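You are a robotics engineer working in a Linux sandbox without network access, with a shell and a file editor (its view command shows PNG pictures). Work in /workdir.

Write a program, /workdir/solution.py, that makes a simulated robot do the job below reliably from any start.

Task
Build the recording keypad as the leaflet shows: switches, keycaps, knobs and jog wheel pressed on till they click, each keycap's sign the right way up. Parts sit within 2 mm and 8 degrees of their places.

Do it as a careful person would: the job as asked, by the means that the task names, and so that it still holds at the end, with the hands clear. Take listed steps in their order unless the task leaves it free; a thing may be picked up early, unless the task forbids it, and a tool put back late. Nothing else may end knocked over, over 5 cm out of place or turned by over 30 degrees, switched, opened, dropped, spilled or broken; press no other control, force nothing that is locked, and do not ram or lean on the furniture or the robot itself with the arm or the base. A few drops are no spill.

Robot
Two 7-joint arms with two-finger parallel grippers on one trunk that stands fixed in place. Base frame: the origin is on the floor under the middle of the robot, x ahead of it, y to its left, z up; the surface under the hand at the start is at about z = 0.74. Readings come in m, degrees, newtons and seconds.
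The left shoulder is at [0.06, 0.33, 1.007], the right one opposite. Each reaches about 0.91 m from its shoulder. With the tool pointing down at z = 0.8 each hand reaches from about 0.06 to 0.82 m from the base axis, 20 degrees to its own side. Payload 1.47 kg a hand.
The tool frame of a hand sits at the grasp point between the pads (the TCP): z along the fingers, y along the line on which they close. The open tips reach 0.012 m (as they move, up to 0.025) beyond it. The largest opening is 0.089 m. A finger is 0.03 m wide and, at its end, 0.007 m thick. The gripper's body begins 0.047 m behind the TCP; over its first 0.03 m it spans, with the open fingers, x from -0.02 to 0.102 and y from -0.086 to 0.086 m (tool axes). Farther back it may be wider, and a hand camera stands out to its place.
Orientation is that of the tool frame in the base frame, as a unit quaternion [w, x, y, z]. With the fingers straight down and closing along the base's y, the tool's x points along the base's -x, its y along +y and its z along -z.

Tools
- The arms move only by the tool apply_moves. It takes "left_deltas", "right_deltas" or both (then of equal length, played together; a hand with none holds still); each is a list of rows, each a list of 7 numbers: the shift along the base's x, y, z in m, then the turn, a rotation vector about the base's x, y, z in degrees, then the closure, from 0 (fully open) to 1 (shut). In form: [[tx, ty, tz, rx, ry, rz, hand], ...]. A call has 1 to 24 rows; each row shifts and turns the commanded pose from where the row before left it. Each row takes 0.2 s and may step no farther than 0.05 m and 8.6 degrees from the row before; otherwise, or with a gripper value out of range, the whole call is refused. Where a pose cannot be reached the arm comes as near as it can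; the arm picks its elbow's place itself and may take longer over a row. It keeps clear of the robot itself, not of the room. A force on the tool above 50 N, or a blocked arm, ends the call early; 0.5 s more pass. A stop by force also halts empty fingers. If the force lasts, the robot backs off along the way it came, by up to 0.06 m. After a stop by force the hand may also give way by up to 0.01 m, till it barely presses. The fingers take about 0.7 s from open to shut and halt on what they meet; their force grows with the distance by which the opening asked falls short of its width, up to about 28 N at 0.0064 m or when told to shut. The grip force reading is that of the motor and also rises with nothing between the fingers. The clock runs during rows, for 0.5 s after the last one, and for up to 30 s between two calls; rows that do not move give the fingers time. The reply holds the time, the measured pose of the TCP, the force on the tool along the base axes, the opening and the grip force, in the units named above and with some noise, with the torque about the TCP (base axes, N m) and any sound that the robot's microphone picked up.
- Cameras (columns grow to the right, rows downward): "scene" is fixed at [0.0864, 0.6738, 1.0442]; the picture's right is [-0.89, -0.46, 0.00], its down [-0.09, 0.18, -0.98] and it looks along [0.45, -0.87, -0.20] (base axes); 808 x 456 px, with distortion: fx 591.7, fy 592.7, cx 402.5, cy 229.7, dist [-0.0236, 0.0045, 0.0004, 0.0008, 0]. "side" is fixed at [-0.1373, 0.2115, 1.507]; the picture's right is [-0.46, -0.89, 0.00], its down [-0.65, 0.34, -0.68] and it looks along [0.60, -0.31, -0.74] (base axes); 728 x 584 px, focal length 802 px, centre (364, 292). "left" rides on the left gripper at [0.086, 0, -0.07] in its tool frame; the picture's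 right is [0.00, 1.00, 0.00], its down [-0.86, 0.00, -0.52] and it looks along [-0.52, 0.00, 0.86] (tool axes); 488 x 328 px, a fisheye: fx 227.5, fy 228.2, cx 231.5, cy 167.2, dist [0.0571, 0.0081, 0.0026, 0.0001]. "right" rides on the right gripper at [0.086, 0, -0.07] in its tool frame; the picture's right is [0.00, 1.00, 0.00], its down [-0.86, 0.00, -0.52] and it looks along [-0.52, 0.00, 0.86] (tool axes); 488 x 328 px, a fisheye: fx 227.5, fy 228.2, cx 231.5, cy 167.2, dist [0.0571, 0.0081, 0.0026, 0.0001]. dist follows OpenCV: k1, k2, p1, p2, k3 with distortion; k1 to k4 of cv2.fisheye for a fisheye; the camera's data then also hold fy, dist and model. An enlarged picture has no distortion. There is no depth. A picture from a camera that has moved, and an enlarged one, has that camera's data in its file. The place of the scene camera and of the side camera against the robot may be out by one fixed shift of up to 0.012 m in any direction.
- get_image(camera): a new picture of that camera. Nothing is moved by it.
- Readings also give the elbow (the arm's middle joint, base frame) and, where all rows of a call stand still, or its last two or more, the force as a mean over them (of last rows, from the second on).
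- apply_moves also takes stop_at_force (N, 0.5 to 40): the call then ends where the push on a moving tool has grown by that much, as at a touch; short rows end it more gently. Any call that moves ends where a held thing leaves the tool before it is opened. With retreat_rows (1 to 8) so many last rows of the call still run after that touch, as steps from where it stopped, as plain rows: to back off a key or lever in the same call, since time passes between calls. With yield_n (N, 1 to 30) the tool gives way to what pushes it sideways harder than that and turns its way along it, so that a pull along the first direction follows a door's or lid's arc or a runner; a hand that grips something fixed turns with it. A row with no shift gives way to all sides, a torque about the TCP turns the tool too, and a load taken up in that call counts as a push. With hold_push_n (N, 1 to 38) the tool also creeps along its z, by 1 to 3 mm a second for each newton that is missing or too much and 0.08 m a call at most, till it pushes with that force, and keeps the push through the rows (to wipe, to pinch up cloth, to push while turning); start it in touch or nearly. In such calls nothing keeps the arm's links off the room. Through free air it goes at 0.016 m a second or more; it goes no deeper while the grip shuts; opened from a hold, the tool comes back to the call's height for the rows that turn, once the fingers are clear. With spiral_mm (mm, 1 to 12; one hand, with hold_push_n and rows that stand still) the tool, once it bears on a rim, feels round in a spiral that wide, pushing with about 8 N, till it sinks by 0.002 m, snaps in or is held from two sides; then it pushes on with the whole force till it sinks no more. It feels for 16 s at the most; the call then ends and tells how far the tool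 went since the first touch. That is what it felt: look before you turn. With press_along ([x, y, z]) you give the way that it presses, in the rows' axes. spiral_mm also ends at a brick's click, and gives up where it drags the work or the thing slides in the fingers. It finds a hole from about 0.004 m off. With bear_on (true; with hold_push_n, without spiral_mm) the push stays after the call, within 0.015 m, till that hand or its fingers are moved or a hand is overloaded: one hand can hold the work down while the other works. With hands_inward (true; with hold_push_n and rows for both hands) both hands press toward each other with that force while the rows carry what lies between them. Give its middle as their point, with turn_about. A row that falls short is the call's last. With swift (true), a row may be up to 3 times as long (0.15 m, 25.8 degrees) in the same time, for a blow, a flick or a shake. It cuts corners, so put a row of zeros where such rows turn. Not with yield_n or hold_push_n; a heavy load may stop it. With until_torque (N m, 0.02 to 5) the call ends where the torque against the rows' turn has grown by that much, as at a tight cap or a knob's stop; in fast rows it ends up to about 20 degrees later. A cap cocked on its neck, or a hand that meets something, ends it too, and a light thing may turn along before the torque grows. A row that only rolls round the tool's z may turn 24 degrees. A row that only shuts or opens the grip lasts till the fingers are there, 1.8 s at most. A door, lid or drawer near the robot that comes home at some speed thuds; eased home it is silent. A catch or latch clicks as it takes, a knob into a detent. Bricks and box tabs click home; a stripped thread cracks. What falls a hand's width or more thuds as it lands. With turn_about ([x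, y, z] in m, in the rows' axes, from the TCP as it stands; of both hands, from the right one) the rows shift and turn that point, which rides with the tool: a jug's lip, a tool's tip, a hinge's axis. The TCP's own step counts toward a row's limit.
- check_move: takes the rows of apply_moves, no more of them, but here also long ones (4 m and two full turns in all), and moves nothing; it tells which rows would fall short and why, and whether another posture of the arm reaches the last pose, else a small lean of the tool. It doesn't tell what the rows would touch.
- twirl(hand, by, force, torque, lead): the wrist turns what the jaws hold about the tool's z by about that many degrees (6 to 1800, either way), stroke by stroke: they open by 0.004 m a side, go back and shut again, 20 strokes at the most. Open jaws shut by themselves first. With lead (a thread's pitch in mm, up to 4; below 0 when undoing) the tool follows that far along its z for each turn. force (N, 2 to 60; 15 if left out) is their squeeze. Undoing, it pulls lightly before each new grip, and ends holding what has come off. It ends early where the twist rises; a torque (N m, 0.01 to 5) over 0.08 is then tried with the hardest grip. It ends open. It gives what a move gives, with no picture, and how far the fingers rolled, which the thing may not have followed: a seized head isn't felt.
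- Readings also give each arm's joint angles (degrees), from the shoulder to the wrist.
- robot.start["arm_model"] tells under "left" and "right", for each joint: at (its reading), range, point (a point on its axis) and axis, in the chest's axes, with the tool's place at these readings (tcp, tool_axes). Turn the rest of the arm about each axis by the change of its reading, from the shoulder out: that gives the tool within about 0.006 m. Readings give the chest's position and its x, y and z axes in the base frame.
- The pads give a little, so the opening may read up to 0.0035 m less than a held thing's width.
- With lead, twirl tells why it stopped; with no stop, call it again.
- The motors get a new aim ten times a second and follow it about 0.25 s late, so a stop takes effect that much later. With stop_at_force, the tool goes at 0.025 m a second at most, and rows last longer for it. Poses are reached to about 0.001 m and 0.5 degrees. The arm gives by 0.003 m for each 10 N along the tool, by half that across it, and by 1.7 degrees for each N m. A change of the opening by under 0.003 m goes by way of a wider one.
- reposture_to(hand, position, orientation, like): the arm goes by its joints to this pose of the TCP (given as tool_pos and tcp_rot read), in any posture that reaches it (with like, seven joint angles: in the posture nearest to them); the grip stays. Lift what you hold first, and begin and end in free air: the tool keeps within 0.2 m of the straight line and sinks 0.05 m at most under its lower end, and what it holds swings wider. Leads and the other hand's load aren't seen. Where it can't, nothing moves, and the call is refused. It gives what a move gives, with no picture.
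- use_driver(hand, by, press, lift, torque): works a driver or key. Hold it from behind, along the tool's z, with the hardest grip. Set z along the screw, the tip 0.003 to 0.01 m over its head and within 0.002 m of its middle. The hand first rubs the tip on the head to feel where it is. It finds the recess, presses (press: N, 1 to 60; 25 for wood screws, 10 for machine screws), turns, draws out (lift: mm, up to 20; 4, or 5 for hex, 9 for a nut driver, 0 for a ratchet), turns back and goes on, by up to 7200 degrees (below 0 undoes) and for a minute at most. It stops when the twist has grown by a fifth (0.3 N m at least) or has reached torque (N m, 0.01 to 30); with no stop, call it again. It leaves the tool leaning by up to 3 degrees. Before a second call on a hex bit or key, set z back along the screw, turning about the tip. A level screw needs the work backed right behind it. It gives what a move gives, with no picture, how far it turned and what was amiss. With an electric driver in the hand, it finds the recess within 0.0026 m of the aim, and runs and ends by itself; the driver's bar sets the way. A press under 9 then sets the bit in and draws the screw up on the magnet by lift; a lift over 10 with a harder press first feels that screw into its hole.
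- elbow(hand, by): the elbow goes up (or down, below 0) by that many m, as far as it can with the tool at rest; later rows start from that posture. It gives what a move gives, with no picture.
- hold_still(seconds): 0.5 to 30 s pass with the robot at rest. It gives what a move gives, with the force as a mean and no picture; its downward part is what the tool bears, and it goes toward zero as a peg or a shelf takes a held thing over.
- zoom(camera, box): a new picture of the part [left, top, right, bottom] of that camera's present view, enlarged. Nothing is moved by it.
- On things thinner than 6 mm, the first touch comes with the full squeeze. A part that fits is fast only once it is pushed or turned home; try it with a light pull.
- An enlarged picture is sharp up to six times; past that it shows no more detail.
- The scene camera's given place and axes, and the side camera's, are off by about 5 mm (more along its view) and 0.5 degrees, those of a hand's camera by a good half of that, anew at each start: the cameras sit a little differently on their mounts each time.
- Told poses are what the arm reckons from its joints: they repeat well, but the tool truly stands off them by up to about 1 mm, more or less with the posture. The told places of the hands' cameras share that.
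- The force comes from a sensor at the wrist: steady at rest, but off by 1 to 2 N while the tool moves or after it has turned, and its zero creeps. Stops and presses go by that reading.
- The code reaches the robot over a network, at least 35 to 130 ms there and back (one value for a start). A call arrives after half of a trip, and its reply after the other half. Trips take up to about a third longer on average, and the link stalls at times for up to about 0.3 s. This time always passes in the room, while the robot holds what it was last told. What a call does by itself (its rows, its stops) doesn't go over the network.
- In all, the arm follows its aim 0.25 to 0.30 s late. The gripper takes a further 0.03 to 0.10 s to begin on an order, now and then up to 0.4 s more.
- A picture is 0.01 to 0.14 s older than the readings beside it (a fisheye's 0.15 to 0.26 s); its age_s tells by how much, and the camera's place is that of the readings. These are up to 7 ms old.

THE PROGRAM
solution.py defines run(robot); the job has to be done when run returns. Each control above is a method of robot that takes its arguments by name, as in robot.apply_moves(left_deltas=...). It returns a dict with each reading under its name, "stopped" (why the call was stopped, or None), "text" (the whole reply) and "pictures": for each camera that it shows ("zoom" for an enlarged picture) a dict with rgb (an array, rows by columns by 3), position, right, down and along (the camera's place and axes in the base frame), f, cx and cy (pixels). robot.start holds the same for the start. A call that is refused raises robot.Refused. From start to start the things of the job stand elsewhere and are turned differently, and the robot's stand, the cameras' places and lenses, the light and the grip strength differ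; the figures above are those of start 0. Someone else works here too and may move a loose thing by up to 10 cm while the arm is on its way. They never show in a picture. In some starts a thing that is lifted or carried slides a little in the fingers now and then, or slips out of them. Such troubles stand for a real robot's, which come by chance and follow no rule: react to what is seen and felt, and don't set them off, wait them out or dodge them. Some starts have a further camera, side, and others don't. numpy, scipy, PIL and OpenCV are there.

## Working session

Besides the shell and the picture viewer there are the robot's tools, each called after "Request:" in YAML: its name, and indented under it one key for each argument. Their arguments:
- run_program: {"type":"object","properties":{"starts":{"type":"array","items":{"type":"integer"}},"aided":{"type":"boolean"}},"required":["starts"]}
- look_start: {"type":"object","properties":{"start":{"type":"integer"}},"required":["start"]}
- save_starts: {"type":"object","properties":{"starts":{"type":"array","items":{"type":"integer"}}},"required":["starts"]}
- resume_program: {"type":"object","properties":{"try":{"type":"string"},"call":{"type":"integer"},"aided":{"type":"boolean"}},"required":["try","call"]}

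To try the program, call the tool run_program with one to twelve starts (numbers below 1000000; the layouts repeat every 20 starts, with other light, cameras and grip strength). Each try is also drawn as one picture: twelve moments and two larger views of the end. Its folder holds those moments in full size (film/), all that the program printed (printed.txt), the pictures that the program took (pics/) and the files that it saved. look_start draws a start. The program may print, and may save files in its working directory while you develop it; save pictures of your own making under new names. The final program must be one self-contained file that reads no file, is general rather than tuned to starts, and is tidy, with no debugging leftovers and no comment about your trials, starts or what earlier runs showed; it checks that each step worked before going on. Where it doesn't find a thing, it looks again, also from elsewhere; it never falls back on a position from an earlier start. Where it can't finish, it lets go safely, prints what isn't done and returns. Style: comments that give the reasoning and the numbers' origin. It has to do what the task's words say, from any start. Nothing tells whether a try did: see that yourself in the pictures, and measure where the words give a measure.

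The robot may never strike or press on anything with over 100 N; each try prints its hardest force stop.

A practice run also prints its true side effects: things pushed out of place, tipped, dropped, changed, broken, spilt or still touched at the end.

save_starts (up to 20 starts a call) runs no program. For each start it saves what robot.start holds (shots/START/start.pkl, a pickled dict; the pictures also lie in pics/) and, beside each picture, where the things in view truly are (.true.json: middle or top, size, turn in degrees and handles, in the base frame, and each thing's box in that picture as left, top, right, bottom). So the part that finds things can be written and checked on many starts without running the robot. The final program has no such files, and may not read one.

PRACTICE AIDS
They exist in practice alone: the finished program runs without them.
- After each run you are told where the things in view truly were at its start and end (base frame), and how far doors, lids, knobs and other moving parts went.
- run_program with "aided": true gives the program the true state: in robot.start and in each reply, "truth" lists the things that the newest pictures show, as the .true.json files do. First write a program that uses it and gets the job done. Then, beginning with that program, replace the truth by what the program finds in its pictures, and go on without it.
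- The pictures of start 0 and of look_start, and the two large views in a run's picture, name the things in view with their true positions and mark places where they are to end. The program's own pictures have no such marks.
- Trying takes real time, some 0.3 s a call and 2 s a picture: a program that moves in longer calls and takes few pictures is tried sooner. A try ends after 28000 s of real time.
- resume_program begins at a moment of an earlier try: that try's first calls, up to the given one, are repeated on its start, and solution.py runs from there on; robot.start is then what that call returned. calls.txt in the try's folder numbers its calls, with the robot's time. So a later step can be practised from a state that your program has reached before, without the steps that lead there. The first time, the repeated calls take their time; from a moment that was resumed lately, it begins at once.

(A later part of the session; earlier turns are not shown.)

```bash
cd /workdir; ls; ls dev runs | head -80; wc -l dev/p*.py; cat solution.py; cat dev/runner.py; cat dev/build.py
```

```text
data
dev
pics
runs
shots
solution.py
start0
view
dev:
__pycache__
ba.py
ba0.pkl
ba1.pkl
ba_t.py
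build.py
core.py
dbg.py
med.pkl
mont.py
ov.py
p0_head.py
p1_geometry.py
p2_parts.py
p3_arm.py
p4_table.py
p5_plan.py
p6_job.py
rec.py
replay.py
runner.py
summ.py
top_black.pkl
top_blue.pkl
top_green.pkl
top_orange.pkl
top_purple.pkl
top_red.pkl
top_white.pkl
top_yellow.pkl
xl.py

runs:
002_start0
003_start0
004_start0
005_start0
006_start0
007_start20
008_start2
008_start20
008_start8
009_start8
010_start2
011_start2
011_start8
012_start0
012_start1
012_start20
012_start3
012_start4
012_start5
013_start10
013_start11
013_start12
013_start13
013_start14
013_start15
013_start16
013_start17
013_start18
013_start6
013_start7
013_start9
    8 dev/p0_head.py
  280 dev/p1_geometry.py
  270 dev/p2_parts.py
  221 dev/p3_arm.py
  251 dev/p4_table.py
  176 dev/p5_plan.py
  398 dev/p6_job.py
 1604 total
import sys
sys.path.insert(0,'/workdir/dev')
from runner import run
import sys,time,traceback,shutil,os
sys.path.insert(0,'/workdir/dev')
import numpy as np
import p6_job as J
from rec import *
np.set_printoptions(suppress=True,precision=2,linewidth=300)
def run(robot,body=None):
    robot=Rec(robot); f=open('notes.txt','w')
    def note(*a):
        t=[c['reply']['time_s'] for c in robot.log[-6:] if 'time_s' in c['reply']]
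        f.write(f"{len(robot.log)} t{t[-1] if t else 0:.0f} "+' '.join(str(x) for x in a).replace('np.float64','').replace('array','')[:1500]+'\n'); f.flush()
    J.note=note
    try: (body or J.run)(robot)
    except Exception: traceback.print_exc()
    finally: robot.save(); print('real',round(time.time()-robot.t0))
"""python3 dev/build.py final|dev : writes /workdir/solution.py"""
import sys,glob,re
if sys.argv[1]=='dev':
    open('/workdir/solution.py','w').write("import sys\nsys.path.insert(0,'/workdir/dev')\nfrom runner import run\n")
else:
    parts=[''.join(l for l in open(f) if not l.rstrip().endswith('# DEV')).strip('\n') for f in sorted(glob.glob('/workdir/dev/p[0-9]_*.py'))]
    text=parts[0]+'\n'+'\n\n\n'.join(parts[1:])+'\n'
    open('/workdir/solution.py','w').write(text)
    compile(text,'solution.py','exec')
    print(len(text.splitlines()),'lines; longest',max(map(len,text.splitlines())))
```

```bash
cd /workdir; cat dev/p0_head.py dev/p1_geometry.py dev/p2_parts.py
```

```text
"""Build the recording keypad as its leaflet shows.

The hand cameras survey the table, and edge models of the case and the parts are
fitted to their pictures. Each part is then looked at from close by, taken, seen
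again in the fingers, and pressed into its slot till the microphone hears it click.
A part that has fallen over, or that the arm at the case cannot take well, is first
stood up or put elsewhere. After any surprise the table is surveyed anew.
"""
import contextlib
import itertools

import cv2
import numpy as np
from scipy import ndimage
from scipy.optimize import least_squares
from scipy.spatial import ConvexHull
from scipy.spatial.transform import Rotation

# ---------------------------------------------------------------------------
# Geometry. Lengths are mm, angles degrees, poses 4 x 4 matrices.
# ---------------------------------------------------------------------------

UP = np.array([0.0, 0.0, 1.0])


def turn(*rotation_vector):
    return Rotation.from_rotvec(np.ravel(rotation_vector), degrees=True).as_matrix()


def rotation_vector(matrix):
    return Rotation.from_matrix(matrix).as_rotvec(degrees=True)


def wrap(angle, period=360.0):
    return (angle + period / 2) % period - period / 2


def heading(vector):
    return np.degrees(np.arctan2(vector[1], vector[0]))


def unit(vectors):
    return vectors / (np.linalg.norm(vectors, axis=-1, keepdims=True) + 1e-12)


def pose(position=(0, 0, 0), rotation=np.eye(3)):
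    result = np.eye(4)
    result[:3, :3], result[:3, 3] = rotation, position
    return result


def level_pose(x, y, z, yaw=0.0):
    return pose((x, y, z), turn(0, 0, yaw))


def inverse(frame):
    return pose(-frame[:3, :3].T @ frame[:3, 3], frame[:3, :3].T)


def apply(frame, points):
    return np.asarray(points, float) @ frame[:3, :3].T + frame[:3, 3]


def raised(frame, height):
    return pose((0, 0, height)) @ frame


def spins(step):
    return [level_pose(0, 0, 0, yaw) for yaw in range(0, 360, step)]


def tilt_of(frame):
    return np.degrees(np.arccos(np.clip(frame[2, 2], -1, 1)))


def lowest(frame, points):
    return apply(frame, points)[:, 2].min()


def grid(*axes):
    return np.array(list(itertools.product(*axes)), float)


def rectangle(length, width, z):
    return np.array([[x * length / 2, y * width / 2, z]
                     for x, y in ((1, 1), (-1, 1), (-1, -1), (1, -1))])


def square(width, z):
    return rectangle(width, width, z)


def circle(diameter, z, corners=32, at=(0, 0)):
    angle = np.arange(corners) * 2 * np.pi / corners
    return np.c_[at[0] + diameter / 2 * np.cos(angle), at[1] + diameter / 2 * np.sin(angle),
                 np.full(corners, z)]


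def points_along(start, end, step):
    count = max(1, round(np.linalg.norm(end - start) / step))
    return start + (np.arange(count)[:, None] + 0.5) / count * (end - start)


class Shape:
    """A thing as a camera sees it: points on its edges, and convex blocks that hide edges.

    Each row of edges holds a point, the edge's direction and the normals of the
    two faces that meet there. A smooth edge shows only where it is the outline.
    """

    def __init__(self, edges=np.zeros((0, 4, 3)), smooth=(), blocks=()):
        self.edges, self.smooth, self.blocks = edges, np.array(smooth, bool), list(blocks)

    def __add__(self, other):
        return Shape(np.r_[self.edges, other.edges], np.r_[self.smooth, other.smooth],
                     self.blocks + other.blocks)

    def at(self, frame):
        edges = self.edges @ frame[:3, :3].T
        edges[:, 0] += frame[:3, 3]
        blocks = [(planes @ inverse(frame), apply(frame, corners), colour)
                  for planes, corners, colour in self.blocks]
        return Shape(edges, self.smooth, blocks)

    @property
    def corners(self):
        return np.concatenate([corners for _, corners, _ in self.blocks])

    def encloses(self, points):
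        """Whether any of the points lies inside a block."""
        return any((points @ planes[:, :3].T + planes[:, 3] < 0).all(1).any() for planes, _, _ in self.blocks)

    def hides(self, points, eye):
        """Whether a block lies on the line from each point to the eye."""
        ray = unit(eye - points)
        start = points + 0.3 * ray          # a point on a block's own surface is not hidden
        hidden = np.zeros(len(points), bool)
        for planes, _, _ in self.blocks:
            slope = ray @ planes[:, :3].T + 1e-9
            crossing = -(start @ planes[:, :3].T + planes[:, 3] + 0.02) / slope
            enters = np.where(slope < 0, crossing, 0).max(1).clip(0)
            hidden |= enters < np.where(slope > 0, crossing, np.inf).min(1)
        return hidden

    def visible_edges(self, eye, cover=None):
        """Points and directions of the edges that show from eye, past the shape cover."""
        facing = np.einsum('nkj,nj->nk', self.edges[:, 2:], eye - self.edges[:, 0]) > 0
        edges = self.edges[np.where(self.smooth, facing[:, 0] != facing[:, 1], facing.any(1))]
        for shape in (self, cover or Shape()):
            edges = edges[~shape.hides(edges[:, 0], eye)]
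        return edges[:, 0], edges[:, 1]


def block(colour, *rings, step=1.5):
    """The convex solid round the given rings of corners."""
    corners = np.concatenate(rings)
    hull = ConvexHull(corners)
    edges, smooth = [], []
    for face, others in enumerate(hull.neighbors):
        for other in others[others > face]:
            normals = hull.equations[[face, other], :3]
            if normals[0] @ normals[1] < 0.9999:
                start, end = corners[np.intersect1d(*hull.simplices[[face, other]])]
                for point in points_along(start, end, step):
                    edges.append([point, unit(end - start), *normals])
                    smooth.append(normals[0] @ normals[1] > np.cos(np.radians(35)))
    planes = np.unique(hull.equations.round(5), axis=0)
    return Shape(np.array(edges), smooth, [(planes, corners, colour)])


def outline(ring, step=1.5):
    """A closed line drawn on a surface that faces up."""
    edges = [[point, unit(end - start), UP, UP] for start, end in zip(ring, np.roll(ring, 1, 0))
             for point in points_along(start, end, step)]
    return Shape(np.array(edges), [False] * len(edges))


# ---------------------------------------------------------------------------
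# Pictures, and fitting shapes to them
# ---------------------------------------------------------------------------

class View:
    """An enlarged, and so undistorted, picture of a hand's camera."""

    def __init__(self, picture, tool, arm):
        self.rgb, self.tool, self.arm = picture['rgb'], tool, arm
        self.focal = picture['f']
        self.centre = np.array([picture['cx'], picture['cy']])
        self.size = np.array(self.rgb.shape[1::-1])
        self.soft = cv2.GaussianBlur(self.rgb.astype(np.float32), (0, 0), 0.8)
        # Most of a picture is plain, so its median slope is the camera's grain.
        self.grain = np.median(np.linalg.norm(np.diff(self.soft[::4], axis=1), axis=2))

    @property
    def camera(self):
        return self.tool @ self.arm.mount

    @property
    def eye(self):
        return self.camera[:3, 3]

    def project(self, points, camera=None):
        local = apply(inverse(self.camera if camera is None else camera), points)
        return self.centre + self.focal * local[..., :2] / local[..., 2:].clip(1)

    def on_level(self, pixels, z):
        """Where the rays through the pixels meet the height z."""
        flat = (np.asarray(pixels, float) - self.centre) / self.focal
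        rays = np.concatenate([flat, np.ones_like(flat[..., :1])], -1) @ self.camera[:3, :3].T
        return self.eye + rays * (z - self.eye[2]) / rays[..., 2:].clip(None, -1e-3)

    def holds(self, pixels, margin=0):
        return ((pixels >= margin) & (pixels <= self.size - 1 - margin)).all(-1)

    def pixels_per_mm(self, point):
        return self.focal / apply(inverse(self.camera), point)[2]

    def sample(self, pixels, image=None):
        """Interpolated values of image (the picture if left out) at a 2-D array of pixels."""
        return cv2.remap(self.soft if image is None else image, pixels.astype(np.float32), None,
                         cv2.INTER_LINEAR, borderMode=cv2.BORDER_REPLICATE)

    def edge_pixels(self, points, directions):
        """Where edge points show, and the unit vectors across the edges there."""
        pixels = self.project(points)
        along = unit(self.project(points + 0.1 * directions) - pixels)
        return pixels, along[:, ::-1] * [-1, 1]

    def nearest_edges(self, pixels, across, reach):
        """Offset along across to the likeliest edge within reach pixels, and its weight."""
        steps = np.arange(-np.ceil(reach) - 1, np.ceil(reach) + 1.1, 0.5)
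        line = pixels[:, None] + steps[:, None] * across[:, None]
        aside = across[:, None, ::-1] * [-1, 1]
        left, middle, right = (self.sample(line + k * aside) for k in (-1.5, 0, 1.5))
        profile = (left + middle + right) / 3
        slope = np.linalg.norm(profile[:, 2:] - profile[:, :-2], axis=2)
        before, here, after = slope[:, :-2], slope[:, 1:-1], slope[:, 2:]
        # An edge counts as far as it stands out from the grain and runs the expected way.
        askew = np.linalg.norm(right - left, axis=2)[:, 2:-2]
        contrast = here ** 2 / (here ** 2 + (2.5 * self.grain + 0.5) ** 2 + 0.5 * askew ** 2)
        merit = here ** 0.3 * contrast * (here >= before) * (here > after) / (1 + (steps[2:-2] / reach) ** 2)
        best = np.arange(len(pixels)), merit.argmax(1)
        peak = (before - after) / (2 * (before - 2 * here + after) - 1e-6)
        return steps[2:-2][best[1]] + 0.5 * peak[best].clip(-1, 1), contrast[best] * (merit[best] > 0)

    def match(self, shape, reach, cover=None):
        """Pair the shape's visible edge points with edges of the picture, up to reach pixels off."""
        points, directions = shape.visible_edges(self.eye, cover)
        pixels, across = self.edge_pixels(points, directions)
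        seen = self.holds(pixels, 3)
        if seen.sum() < 8:
            return np.zeros((0, 3)), np.zeros((0, 2)), np.zeros((0, 2)), np.zeros(0)
        offset, weight = self.nearest_edges(pixels[seen], across[seen], reach)
        return points[seen], pixels[seen] + offset[:, None] * across[seen], across[seen], weight

    def agreement(self, shape, cover=None, within=0.3):
        """The share, from 0 to 1, of the shape's edges that lie within so many mm of a real edge."""
        slack = max(0.8, within * self.pixels_per_mm(shape.edges[:, 0].mean(0)))
        points, found, across, weight = self.match(shape, 1.5 * slack, cover)
        miss = ((self.project(points) - found) * across).sum(1)
        return float(np.mean(weight * np.exp(-0.5 * (miss / slack) ** 2))) if len(miss) else 0.0

    def fit(self, shape, frame, spread, reach=1.5, cover=None, axes=np.eye(3)):
        """Move the shape from frame till its edges lie on the picture's.

        spread says how far frame may be off, as three shifts and three turns in
        the given axes; 0 holds a freedom fixed. Edges are sought reach mm far.
        """
        def moved(change):
            change = change * spread
            return pose(frame[:3, 3] + axes @ change[:3], turn(axes @ change[3:]) @ frame[:3, :3])

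        change, scale = np.zeros(6), self.pixels_per_mm(frame[:3, 3])
        for pixel_reach in np.geomspace(max(reach * scale, 2), max(0.25 * scale, 1.5), 4):
            points, found, across, weight = self.match(shape.at(moved(change)), pixel_reach, cover)
            local = apply(inverse(moved(change)), points)

            def misses(change):
                return ((self.project(apply(moved(change), local)) - found) * across).sum(1)

            slopes = np.transpose([misses(change + 1e-3 * e) - misses(change) for e in np.eye(6)]) * 1e3
            for _ in range(5):
                miss = misses(change)
                # Neighbouring points share their errors, so each counts as good to 0.3 mm only.
                trust = weight ** 2 / (1 + (3 * miss / pixel_reach) ** 2) ** 2 / (0.3 * scale) ** 2
                normal = slopes.T @ (trust[:, None] * slopes) + np.eye(6)
                change = change - np.linalg.solve(normal, slopes.T @ (trust * miss) + change)
        return moved(change)
from p1_geometry import *  # DEV

# ---------------------------------------------------------------------------
# The kit. Sizes were measured in close pictures and agree with the jaws'
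# readings. A part's frame is at the middle of its foot; the case's is at the
# middle of its top plate, with x toward the wheel and y toward the knobs.
# ---------------------------------------------------------------------------

TABLE = 740.0
PLATE = TABLE + 22.0
TRAY_POCKET, TRAY_TOP = TABLE + 5.0, TABLE + 13.3
UPRIGHT = 20                            # a part that tilts less than this is handled as if it stood
LEANING = (0, *range(25, 180, 15))      # the tilts to try for a part that leans on something


def rounded(length, width, radius, z):
    return np.concatenate([circle(2 * radius, z, 12, corner[:2])
                           for corner in rectangle(length - 2 * radius, width - 2 * radius, z)])


BAR = rectangle(9.6, 2.0, 0)[:, :2] - [0, 4.2]
# Outlines of the signs, the right way up as on the leaflet.
SIGNS = {
    'orange': [[(-1.0, 5.5), (-5.8, 2.1), (-1.0, -1.3), (-1.0, 1.2), (2.1, 1.2), (3.3, 0.1), (3.3, -1.7),
                (2.1, -2.9), (-2.4, -2.9), (-2.4, -4.7), (2.9, -4.7), (5.2, -2.6), (5.2, 1.0), (2.9, 3.0),
                (-1.0, 3.0)]],
    'purple': [[(4.9, 2.2), (-2.1, 5.1), (-3.6, 5.1), (-3.6, -5.4), (-2.1, -5.4), (-2.1, -0.6)]],
    'yellow': [[(-1.2, 5.1), (-4.2, -4.6), (4.2, -4.6), (2.1, 2.2), (0.5, -3.0), (-0.5, -2.7), (1.3, 3.2),
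                (1.7, 3.2), (1.2, 5.1)]],
    'white': [[(0.9, 5.1), (-0.6, 5.1), (-0.6, -1.3), (-1.8, -1.1), (-3.2, -1.6), (-4.2, -3.0), (-3.3, -4.5),
               (-1.6, -5.0), (0.1, -4.4), (0.9, -3.2), (0.9, 2.1), (4.8, 2.1)]],
    'blue': [[(-5.4, 0), (0, -3.8), (0, 3.8)], [(-0.3, 0), (4.7, -3.8), (4.7, 3.8)]],
    'black': [square(6.7, 0)[:, :2] + [0, 1.8], BAR],
    'green': [[(4.6, 0), (-3.2, 4.5), (-3.2, -4.5)]],
    'red': [circle(7.3, 0, 16, (0, 1.9))[:, :2], BAR],
}


class Kind:
    """One sort of part.

    width is what the jaws read on it, hold the height above its foot for the
    finger tips, seat the height of its foot over the plate when it is home,
    stroke how far above that it meets the hole's rim, the stem or the shaft,
    period the turn after which it looks the same (0: round), and tilts those
    at which it can rest on a level surface.
    """

    def __init__(self, name, colour, body, width, hold, seat, stroke, period, tilts, sign=()):
        self.name, self.colour, self.body, self.sign = name, colour, body, sign
        self.width, self.hold, self.seat, self.stroke = width, hold, seat, stroke
        self.period, self.tilts = period, tilts
        self.height = body.corners[:, 2].max()
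        self.middle = UP * self.height / 2
        self.diagonal = 2 * np.linalg.norm(body.corners - self.middle, axis=1).max()
        self.shape = sum((outline(np.c_[line, np.full(len(line), self.height)]) for line in sign), body)

    def resting(self, middle, floor, yaw, tilt, roll=0):
        """Its frame when it rests on the height floor, with its middle over the given point."""
        frame = pose((*middle[:2], 0), turn(0, 0, yaw) @ turn(0, tilt, 0) @ turn(0, 0, roll)) @ pose(-self.middle)
        return raised(frame, floor - lowest(frame, self.body.corners))

    def squared(self, frame):
        """The frame as the pads will set it: tilted about a level y axis only, or upright if nearly so."""
        yaw = heading(frame[:3, 1]) - 90
        tilt = np.degrees(np.arctan2(frame[:3, 2] @ turn(0, 0, yaw)[:, 0], frame[2, 2]))
        rotation = turn(0, 0, yaw + 180 * (tilt < -UPRIGHT)) @ turn(0, abs(tilt) * (abs(tilt) > UPRIGHT), 0)
        return pose(apply(frame, self.middle), rotation) @ pose(-self.middle)


def keycap(colour):
    body = block(colour, rounded(17.9, 17.9, 1.5, 0), rounded(17.9, 17.9, 1.5, 7.6), rounded(15.7, 15.7, 1.5, 11))
    body += outline(square(6.2, 0)).at(pose(rotation=turn(180, 0, 0)))         # the socket's mouth
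    return Kind(colour + ' keycap', colour, body, 17.7, 3.2, 7.7, 3.0, 360, (0, 90, 180), SIGNS[colour])


def knob(name, colour, width, top, height):
    body = block(colour, circle(width, 0), circle(width, height - 1.5), circle(top, height))
    body += outline(circle(8.4, 0, 16)).at(pose(rotation=turn(180, 0, 0)))     # the bore's mouth
    return Kind(name, colour, body, width, 5.0, 0.2, 11.9, 0, (0, 90, 180))


SWITCH = Kind(
    'switch', 'white',
    block('black', circle(4, 0, 12), circle(4, 2.3, 12))
    + block('black', square(10.8, 2.3), square(13.7, 3.5), square(13.7, 7.8))
    + block('white', square(15.7, 7.8), square(15.7, 8.6))
    + block('white', square(14, 8.6), square(13.9, 14.4), square(12.8, 15.1))
    + block('red', square(6.9, 15), square(6.9, 15.12))
    + block('red', rectangle(4, 1.4, 15.1), rectangle(4, 1.4, 18.5))
    + block('red', rectangle(1.4, 4, 15.1), rectangle(1.4, 4, 18.5)),
    14.1, 10.9, -8.0, 8.0, 90, (0, 98, 77, 41, 142, 180))

CASE_BODY = block('grey', rounded(195.6, 139.6, 5, TABLE - PLATE), rounded(195.6, 139.6, 5, 0), step=4)
HOLE = outline(square(14.14, 0), 2)
SHAFT = block('grey', circle(6, 0, 16), circle(6, 11, 16), circle(4, 12.1, 16))


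class Slot:
    """A place on the case: what goes there, what shows while it is empty, and what must be in first."""

    def __init__(self, kind, x, y, bare=Shape(), under=None):
        self.kind, self.bare, self.under = kind, bare.at(pose((x, y, 0))), under
        self.frame = pose((x, y, kind.seat))
        self.filled = self.confirmed = False       # heard to click home, and seen there afterwards


def leaflet_steps():
    """The slots of each of the leaflet's steps, filled as its picture from above shows."""
    holes = [(x, y) for y in (-1, -46) for x in (-72, -47, -22, 3)]
    switches = [Slot(SWITCH, x, y, HOLE) for x, y in holes]
    keycaps = [Slot(keycap(colour), x, y, under=switch) for colour, (x, y), switch in zip(SIGNS, holes, switches)]
    knobs = [Slot(knob(colour + ' knob', colour, 17.55, 16.1, 17), x, 47, SHAFT)
             for colour, x in (('gold', -68), ('teal', -26), ('pink', 16))]
    return [switches, keycaps, knobs, [Slot(knob('jog wheel', 'white', 43.9, 42.2, 15.4), 60, -22, SHAFT)]]


# ---------------------------------------------------------------------------
# Telling the parts in a picture
# ---------------------------------------------------------------------------

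# Colours as (log red/green, log blue/green), counted from white. Each camera is
# balanced on the table's wood, the one colour that is always in view.
TINTS = {'wood': (0.13, -0.27), 'grey': (-0.08, 0.12), 'white': (0.03, -0.03), 'black': (0.02, -0.03),
         'red': (0.93, -0.1), 'orange': (0.53, -0.73), 'gold': (0.21, -0.77), 'yellow': (0.13, -0.99),
         'green': (-0.5, -0.46), 'teal': (-1.2, 0.0), 'blue': (-0.32, 0.46), 'purple': (0.33, 0.56),
         'pink': (0.51, 0.14)}


def wood_colour(views):
    pixels = np.concatenate([view.soft[::4, ::4].reshape(-1, 3) for view in views])
    red, green, blue = pixels.T
    return np.median(pixels[(red > 1.25 * blue) & (green > blue) & (green > 60)], axis=0)


def likeness(view, pixels, colour):
    """How well, from 0 to 1, the view shows the named colour at a 2-D array of pixels."""
    def above(values, limit, softness):
        return 0.5 + 0.5 * np.tanh((values - limit) / softness)

    logs = np.log((view.sample(pixels) + 8) / (view.arm.wood + 8))     # 8 keeps dark grain in bounds
    light = logs[..., 1]
    tint = logs[..., ::2] - logs[..., 1:2] + TINTS['wood']
    wanted = np.array(TINTS[colour])
    strength = np.linalg.norm(wanted)
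    if strength < 0.2:
        neutral = np.exp(-0.5 * ((tint - wanted) ** 2).sum(-1) / 0.13 ** 2)
        if colour == 'black':
            return np.sqrt(neutral) * above(-light, 0.35, 0.25)
        return neutral * above(light, -0.45 if colour == 'white' else -0.9, 0.25)
    along, across = tint @ wanted / strength, tint @ (wanted[::-1] * [-1, 1]) / strength
    if colour == 'wood':        # sheen pales the wood and shade deepens it; the carpet is pale and redder
        return (above(along - 2 * across.clip(0), 0.17, 0.02) * above(-along, -0.54, 0.02)
                * above(-abs(across), -0.1, 0.02) * above(light, -1.0, 0.1))
    return np.exp(-0.5 * (np.arctan2(across, along) / 0.25) ** 2) * above(along, 0.62 * strength, 0.1)


def colour_match(view, shape, cover):
    """How well the picture shows each block's colour inside that block's outline."""
    labels = np.zeros(view.rgb.shape[:2], np.uint8)
    blocks = sorted(shape.blocks, key=lambda b: -np.linalg.norm(b[1].mean(0) - view.eye)) + cover.blocks
    for number, (_, corners, _) in enumerate(blocks, 1):
        cv2.fillConvexPoly(labels, cv2.convexHull(view.project(corners).round().astype(np.int32)), number)
    logs, weights = [0.0], [1e-6]
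    for colour in {colour for _, _, colour in shape.blocks}:
        numbers = [number for number, b in enumerate(blocks[:len(shape.blocks)], 1) if b[2] == colour]
        pixels = np.argwhere(np.isin(labels, numbers))[:, ::-1]
        if len(pixels):         # a geometric mean, so that each colour has to be there
            logs.append(np.log(likeness(view, pixels[None, ::1 + len(pixels) // 2000], colour).mean() + 0.01))
            weights.append(np.sqrt(len(pixels)))
    return np.exp(np.average(logs, weights=weights))


def sign_match(view, kind, frame):
    """Correlation of a keycap's top, taken to be at frame, with its sign."""
    drawn = np.zeros((130, 130), np.uint8)                  # 13 mm square, 10 pixels a mm
    for line in kind.sign:
        cv2.fillPoly(drawn, [np.round(np.array(line)[:, ::-1] * 10 + 64.5).astype(np.int32)], 255)
    steps = (np.arange(130) - 64.5) / 10
    seen = view.sample(view.project(apply(frame, grid(steps, steps, [kind.height])))[None]).sum(-1)
    drawn = cv2.GaussianBlur(drawn, (0, 0), 3)
    dark_sign = kind.colour in ('orange', 'yellow', 'white')
    return np.corrcoef(drawn.ravel(), seen.ravel() * (-1 if dark_sign else 1))[0, 1]


def bore_as_expected(view, kind, frame):
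    """Whether the end of a knob that faces the camera is dark in the middle if it is the foot, and only then."""
    foot_shows = apply(inverse(frame), view.eye)[2] < 0
    middle, rim = (view.sample(view.project(apply(frame, circle(width, 0 if foot_shows else kind.height)))[None]).mean()
                   for width in (4, 13))
    return foot_shows == (middle < 0.8 * rim)


def merit(view, kind, frame, cover):
    """How sure it is, from 0 to 1, that a part of this kind is at frame: edges, colour and sign."""
    shape = kind.shape if tilt_of(frame) < UPRIGHT else kind.body
    score = view.agreement(shape.at(frame), cover) * min(1.0, 2 * colour_match(view, shape.at(frame), cover))
    if kind.sign:               # without the sign to go by, there is less to be sure of
        score *= np.clip(sign_match(view, kind, frame), 0, 1) ** 2 if shape is kind.shape else 0.7
    elif not kind.period and not bore_as_expected(view, kind, frame):
        score *= 0.6
    return score


def slide_into_place(view, shape, frames, radius, grain, cover):
    """Shift each frame, level and by up to radius mm, to where the shape's edges fit best.

    The picture is shrunk to about grain mm a pixel and split by edge direction,
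    so that all shifts are scored at once. Returns (score, frame), best first.
    """
    middle = apply(frames[0], shape.corners.mean(0))
    scale = view.pixels_per_mm(middle)
    shrink = min(1.0, 1 / (grain * scale))
    extent = (radius + 1.3 * np.linalg.norm(shape.corners - shape.corners.mean(0), axis=1).max()) * scale
    low = (view.project(middle) - extent).clip(0, view.size - 40).astype(int)
    high = (view.project(middle) + extent).clip(low + 40, view.size).astype(int)
    small = cv2.resize(view.soft[low[1]:high[1], low[0]:high[0]], None, fx=shrink, fy=shrink,
                       interpolation=cv2.INTER_AREA)
    by_row, by_column = np.gradient(small, axis=(0, 1))
    slopes = np.array([np.linalg.norm(np.cos(a) * by_column + np.sin(a) * by_row, axis=2)
                       for a in np.arange(12) * np.pi / 12])
    slopes = (slopes - np.roll(slopes, 6, axis=0)).clip(0)
    # Edges stand out from their surroundings; the saturation keeps strong ones from ruling.
    slopes = slopes / (slopes + 4 + 0.5 * ndimage.uniform_filter(slopes, (1, 5, 5)))
    reach = int(np.ceil(radius * scale * shrink))
    slopes = np.pad(slopes, ((0, 0), (reach, reach), (reach, reach)))
    windows = np.lib.stride_tricks.sliding_window_view(slopes, (2 * reach + 1,) * 2, axis=(1, 2))
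    results = []
    for frame in frames:
        pixels, across = view.edge_pixels(*shape.at(frame).visible_edges(view.eye, cover))
        pixels = np.round((pixels - low + 0.5) * shrink - 0.5).astype(int)
        seen = ((pixels >= 0) & (pixels < small.shape[1::-1])).all(1)
        if seen.sum() >= 12:
            column, row = pixels[seen].T
            direction = np.round(np.arctan2(*across[seen].T[::-1]) * 12 / np.pi).astype(int) % 12
            scores = windows[direction, row, column].mean(0)
            best = np.array(np.unravel_index(scores.argmax(), scores.shape))[::-1]
            there = view.on_level(view.project(middle) + (best - reach) / shrink, middle[2])
            results.append((scores.max(), pose(there - middle) @ frame))
    return sorted(results, key=lambda result: -result[0])


# Merits: from close by a part in a pose that fits scores 0.6 to 0.9, and anything else under 0.45.
CERTAIN, SURE, LIKELY, FAINT = 0.65, 0.48, 0.28, 0.12


def locate(view, kind, point, tilts, floors, radius, cover=Shape()):
    """The best (merit, frame) for a part of this kind resting on one of the floors, around point."""
    best = 0.0, None
    for tilt, floor in itertools.product(tilts, floors):
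        period = 360 if tilt % 180 else kind.period if tilt == 0 else min(kind.period, 90)
        shape = (kind.shape if tilt == 0 else kind.body).at(pose(-kind.middle))
        middle = view.on_level(view.project(point), floor + kind.height / 2)
        # Propped on something, a square part may also lie on any corner.
        rolls = range(0, 90, 15) if tilts is LEANING and tilt and kind.period else [0]
        frames = [kind.resting(middle, floor, yaw, tilt, roll) @ pose(kind.middle)
                  for yaw in range(0, max(period, 1), 8 if tilt else 6) for roll in rolls]
        spread = ((3, 3, 4, 8, 8, 6) if tilts is LEANING
                  else (1.5, 1.5, 0.3, 0, 3 * bool(tilt % 180), 5 * bool(period)))
        for _, frame in slide_into_place(view, shape, frames, radius, 0.5, cover)[:3]:
            for _ in range(2 if tilts is LEANING else 1):
                frame = view.fit(shape, frame, np.array(spread), 1.0, cover, turn(0, 0, heading(frame[:3, 1]) - 90))
            # A few edges fit anywhere, so a part that would be mostly hidden counts for less.
            shown, whole = (len(shape.at(frame).visible_edges(view.eye, hiding)[0]) for hiding in (cover, None))
            frame = frame @ pose(-kind.middle)
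            score = merit(view, kind, frame, cover) * min(1.0, 2 * shown / whole)
            best = max(best, (score, frame), key=lambda result: result[0])
        if best[0] > CERTAIN and tilts is not LEANING:
            break
    return best
```

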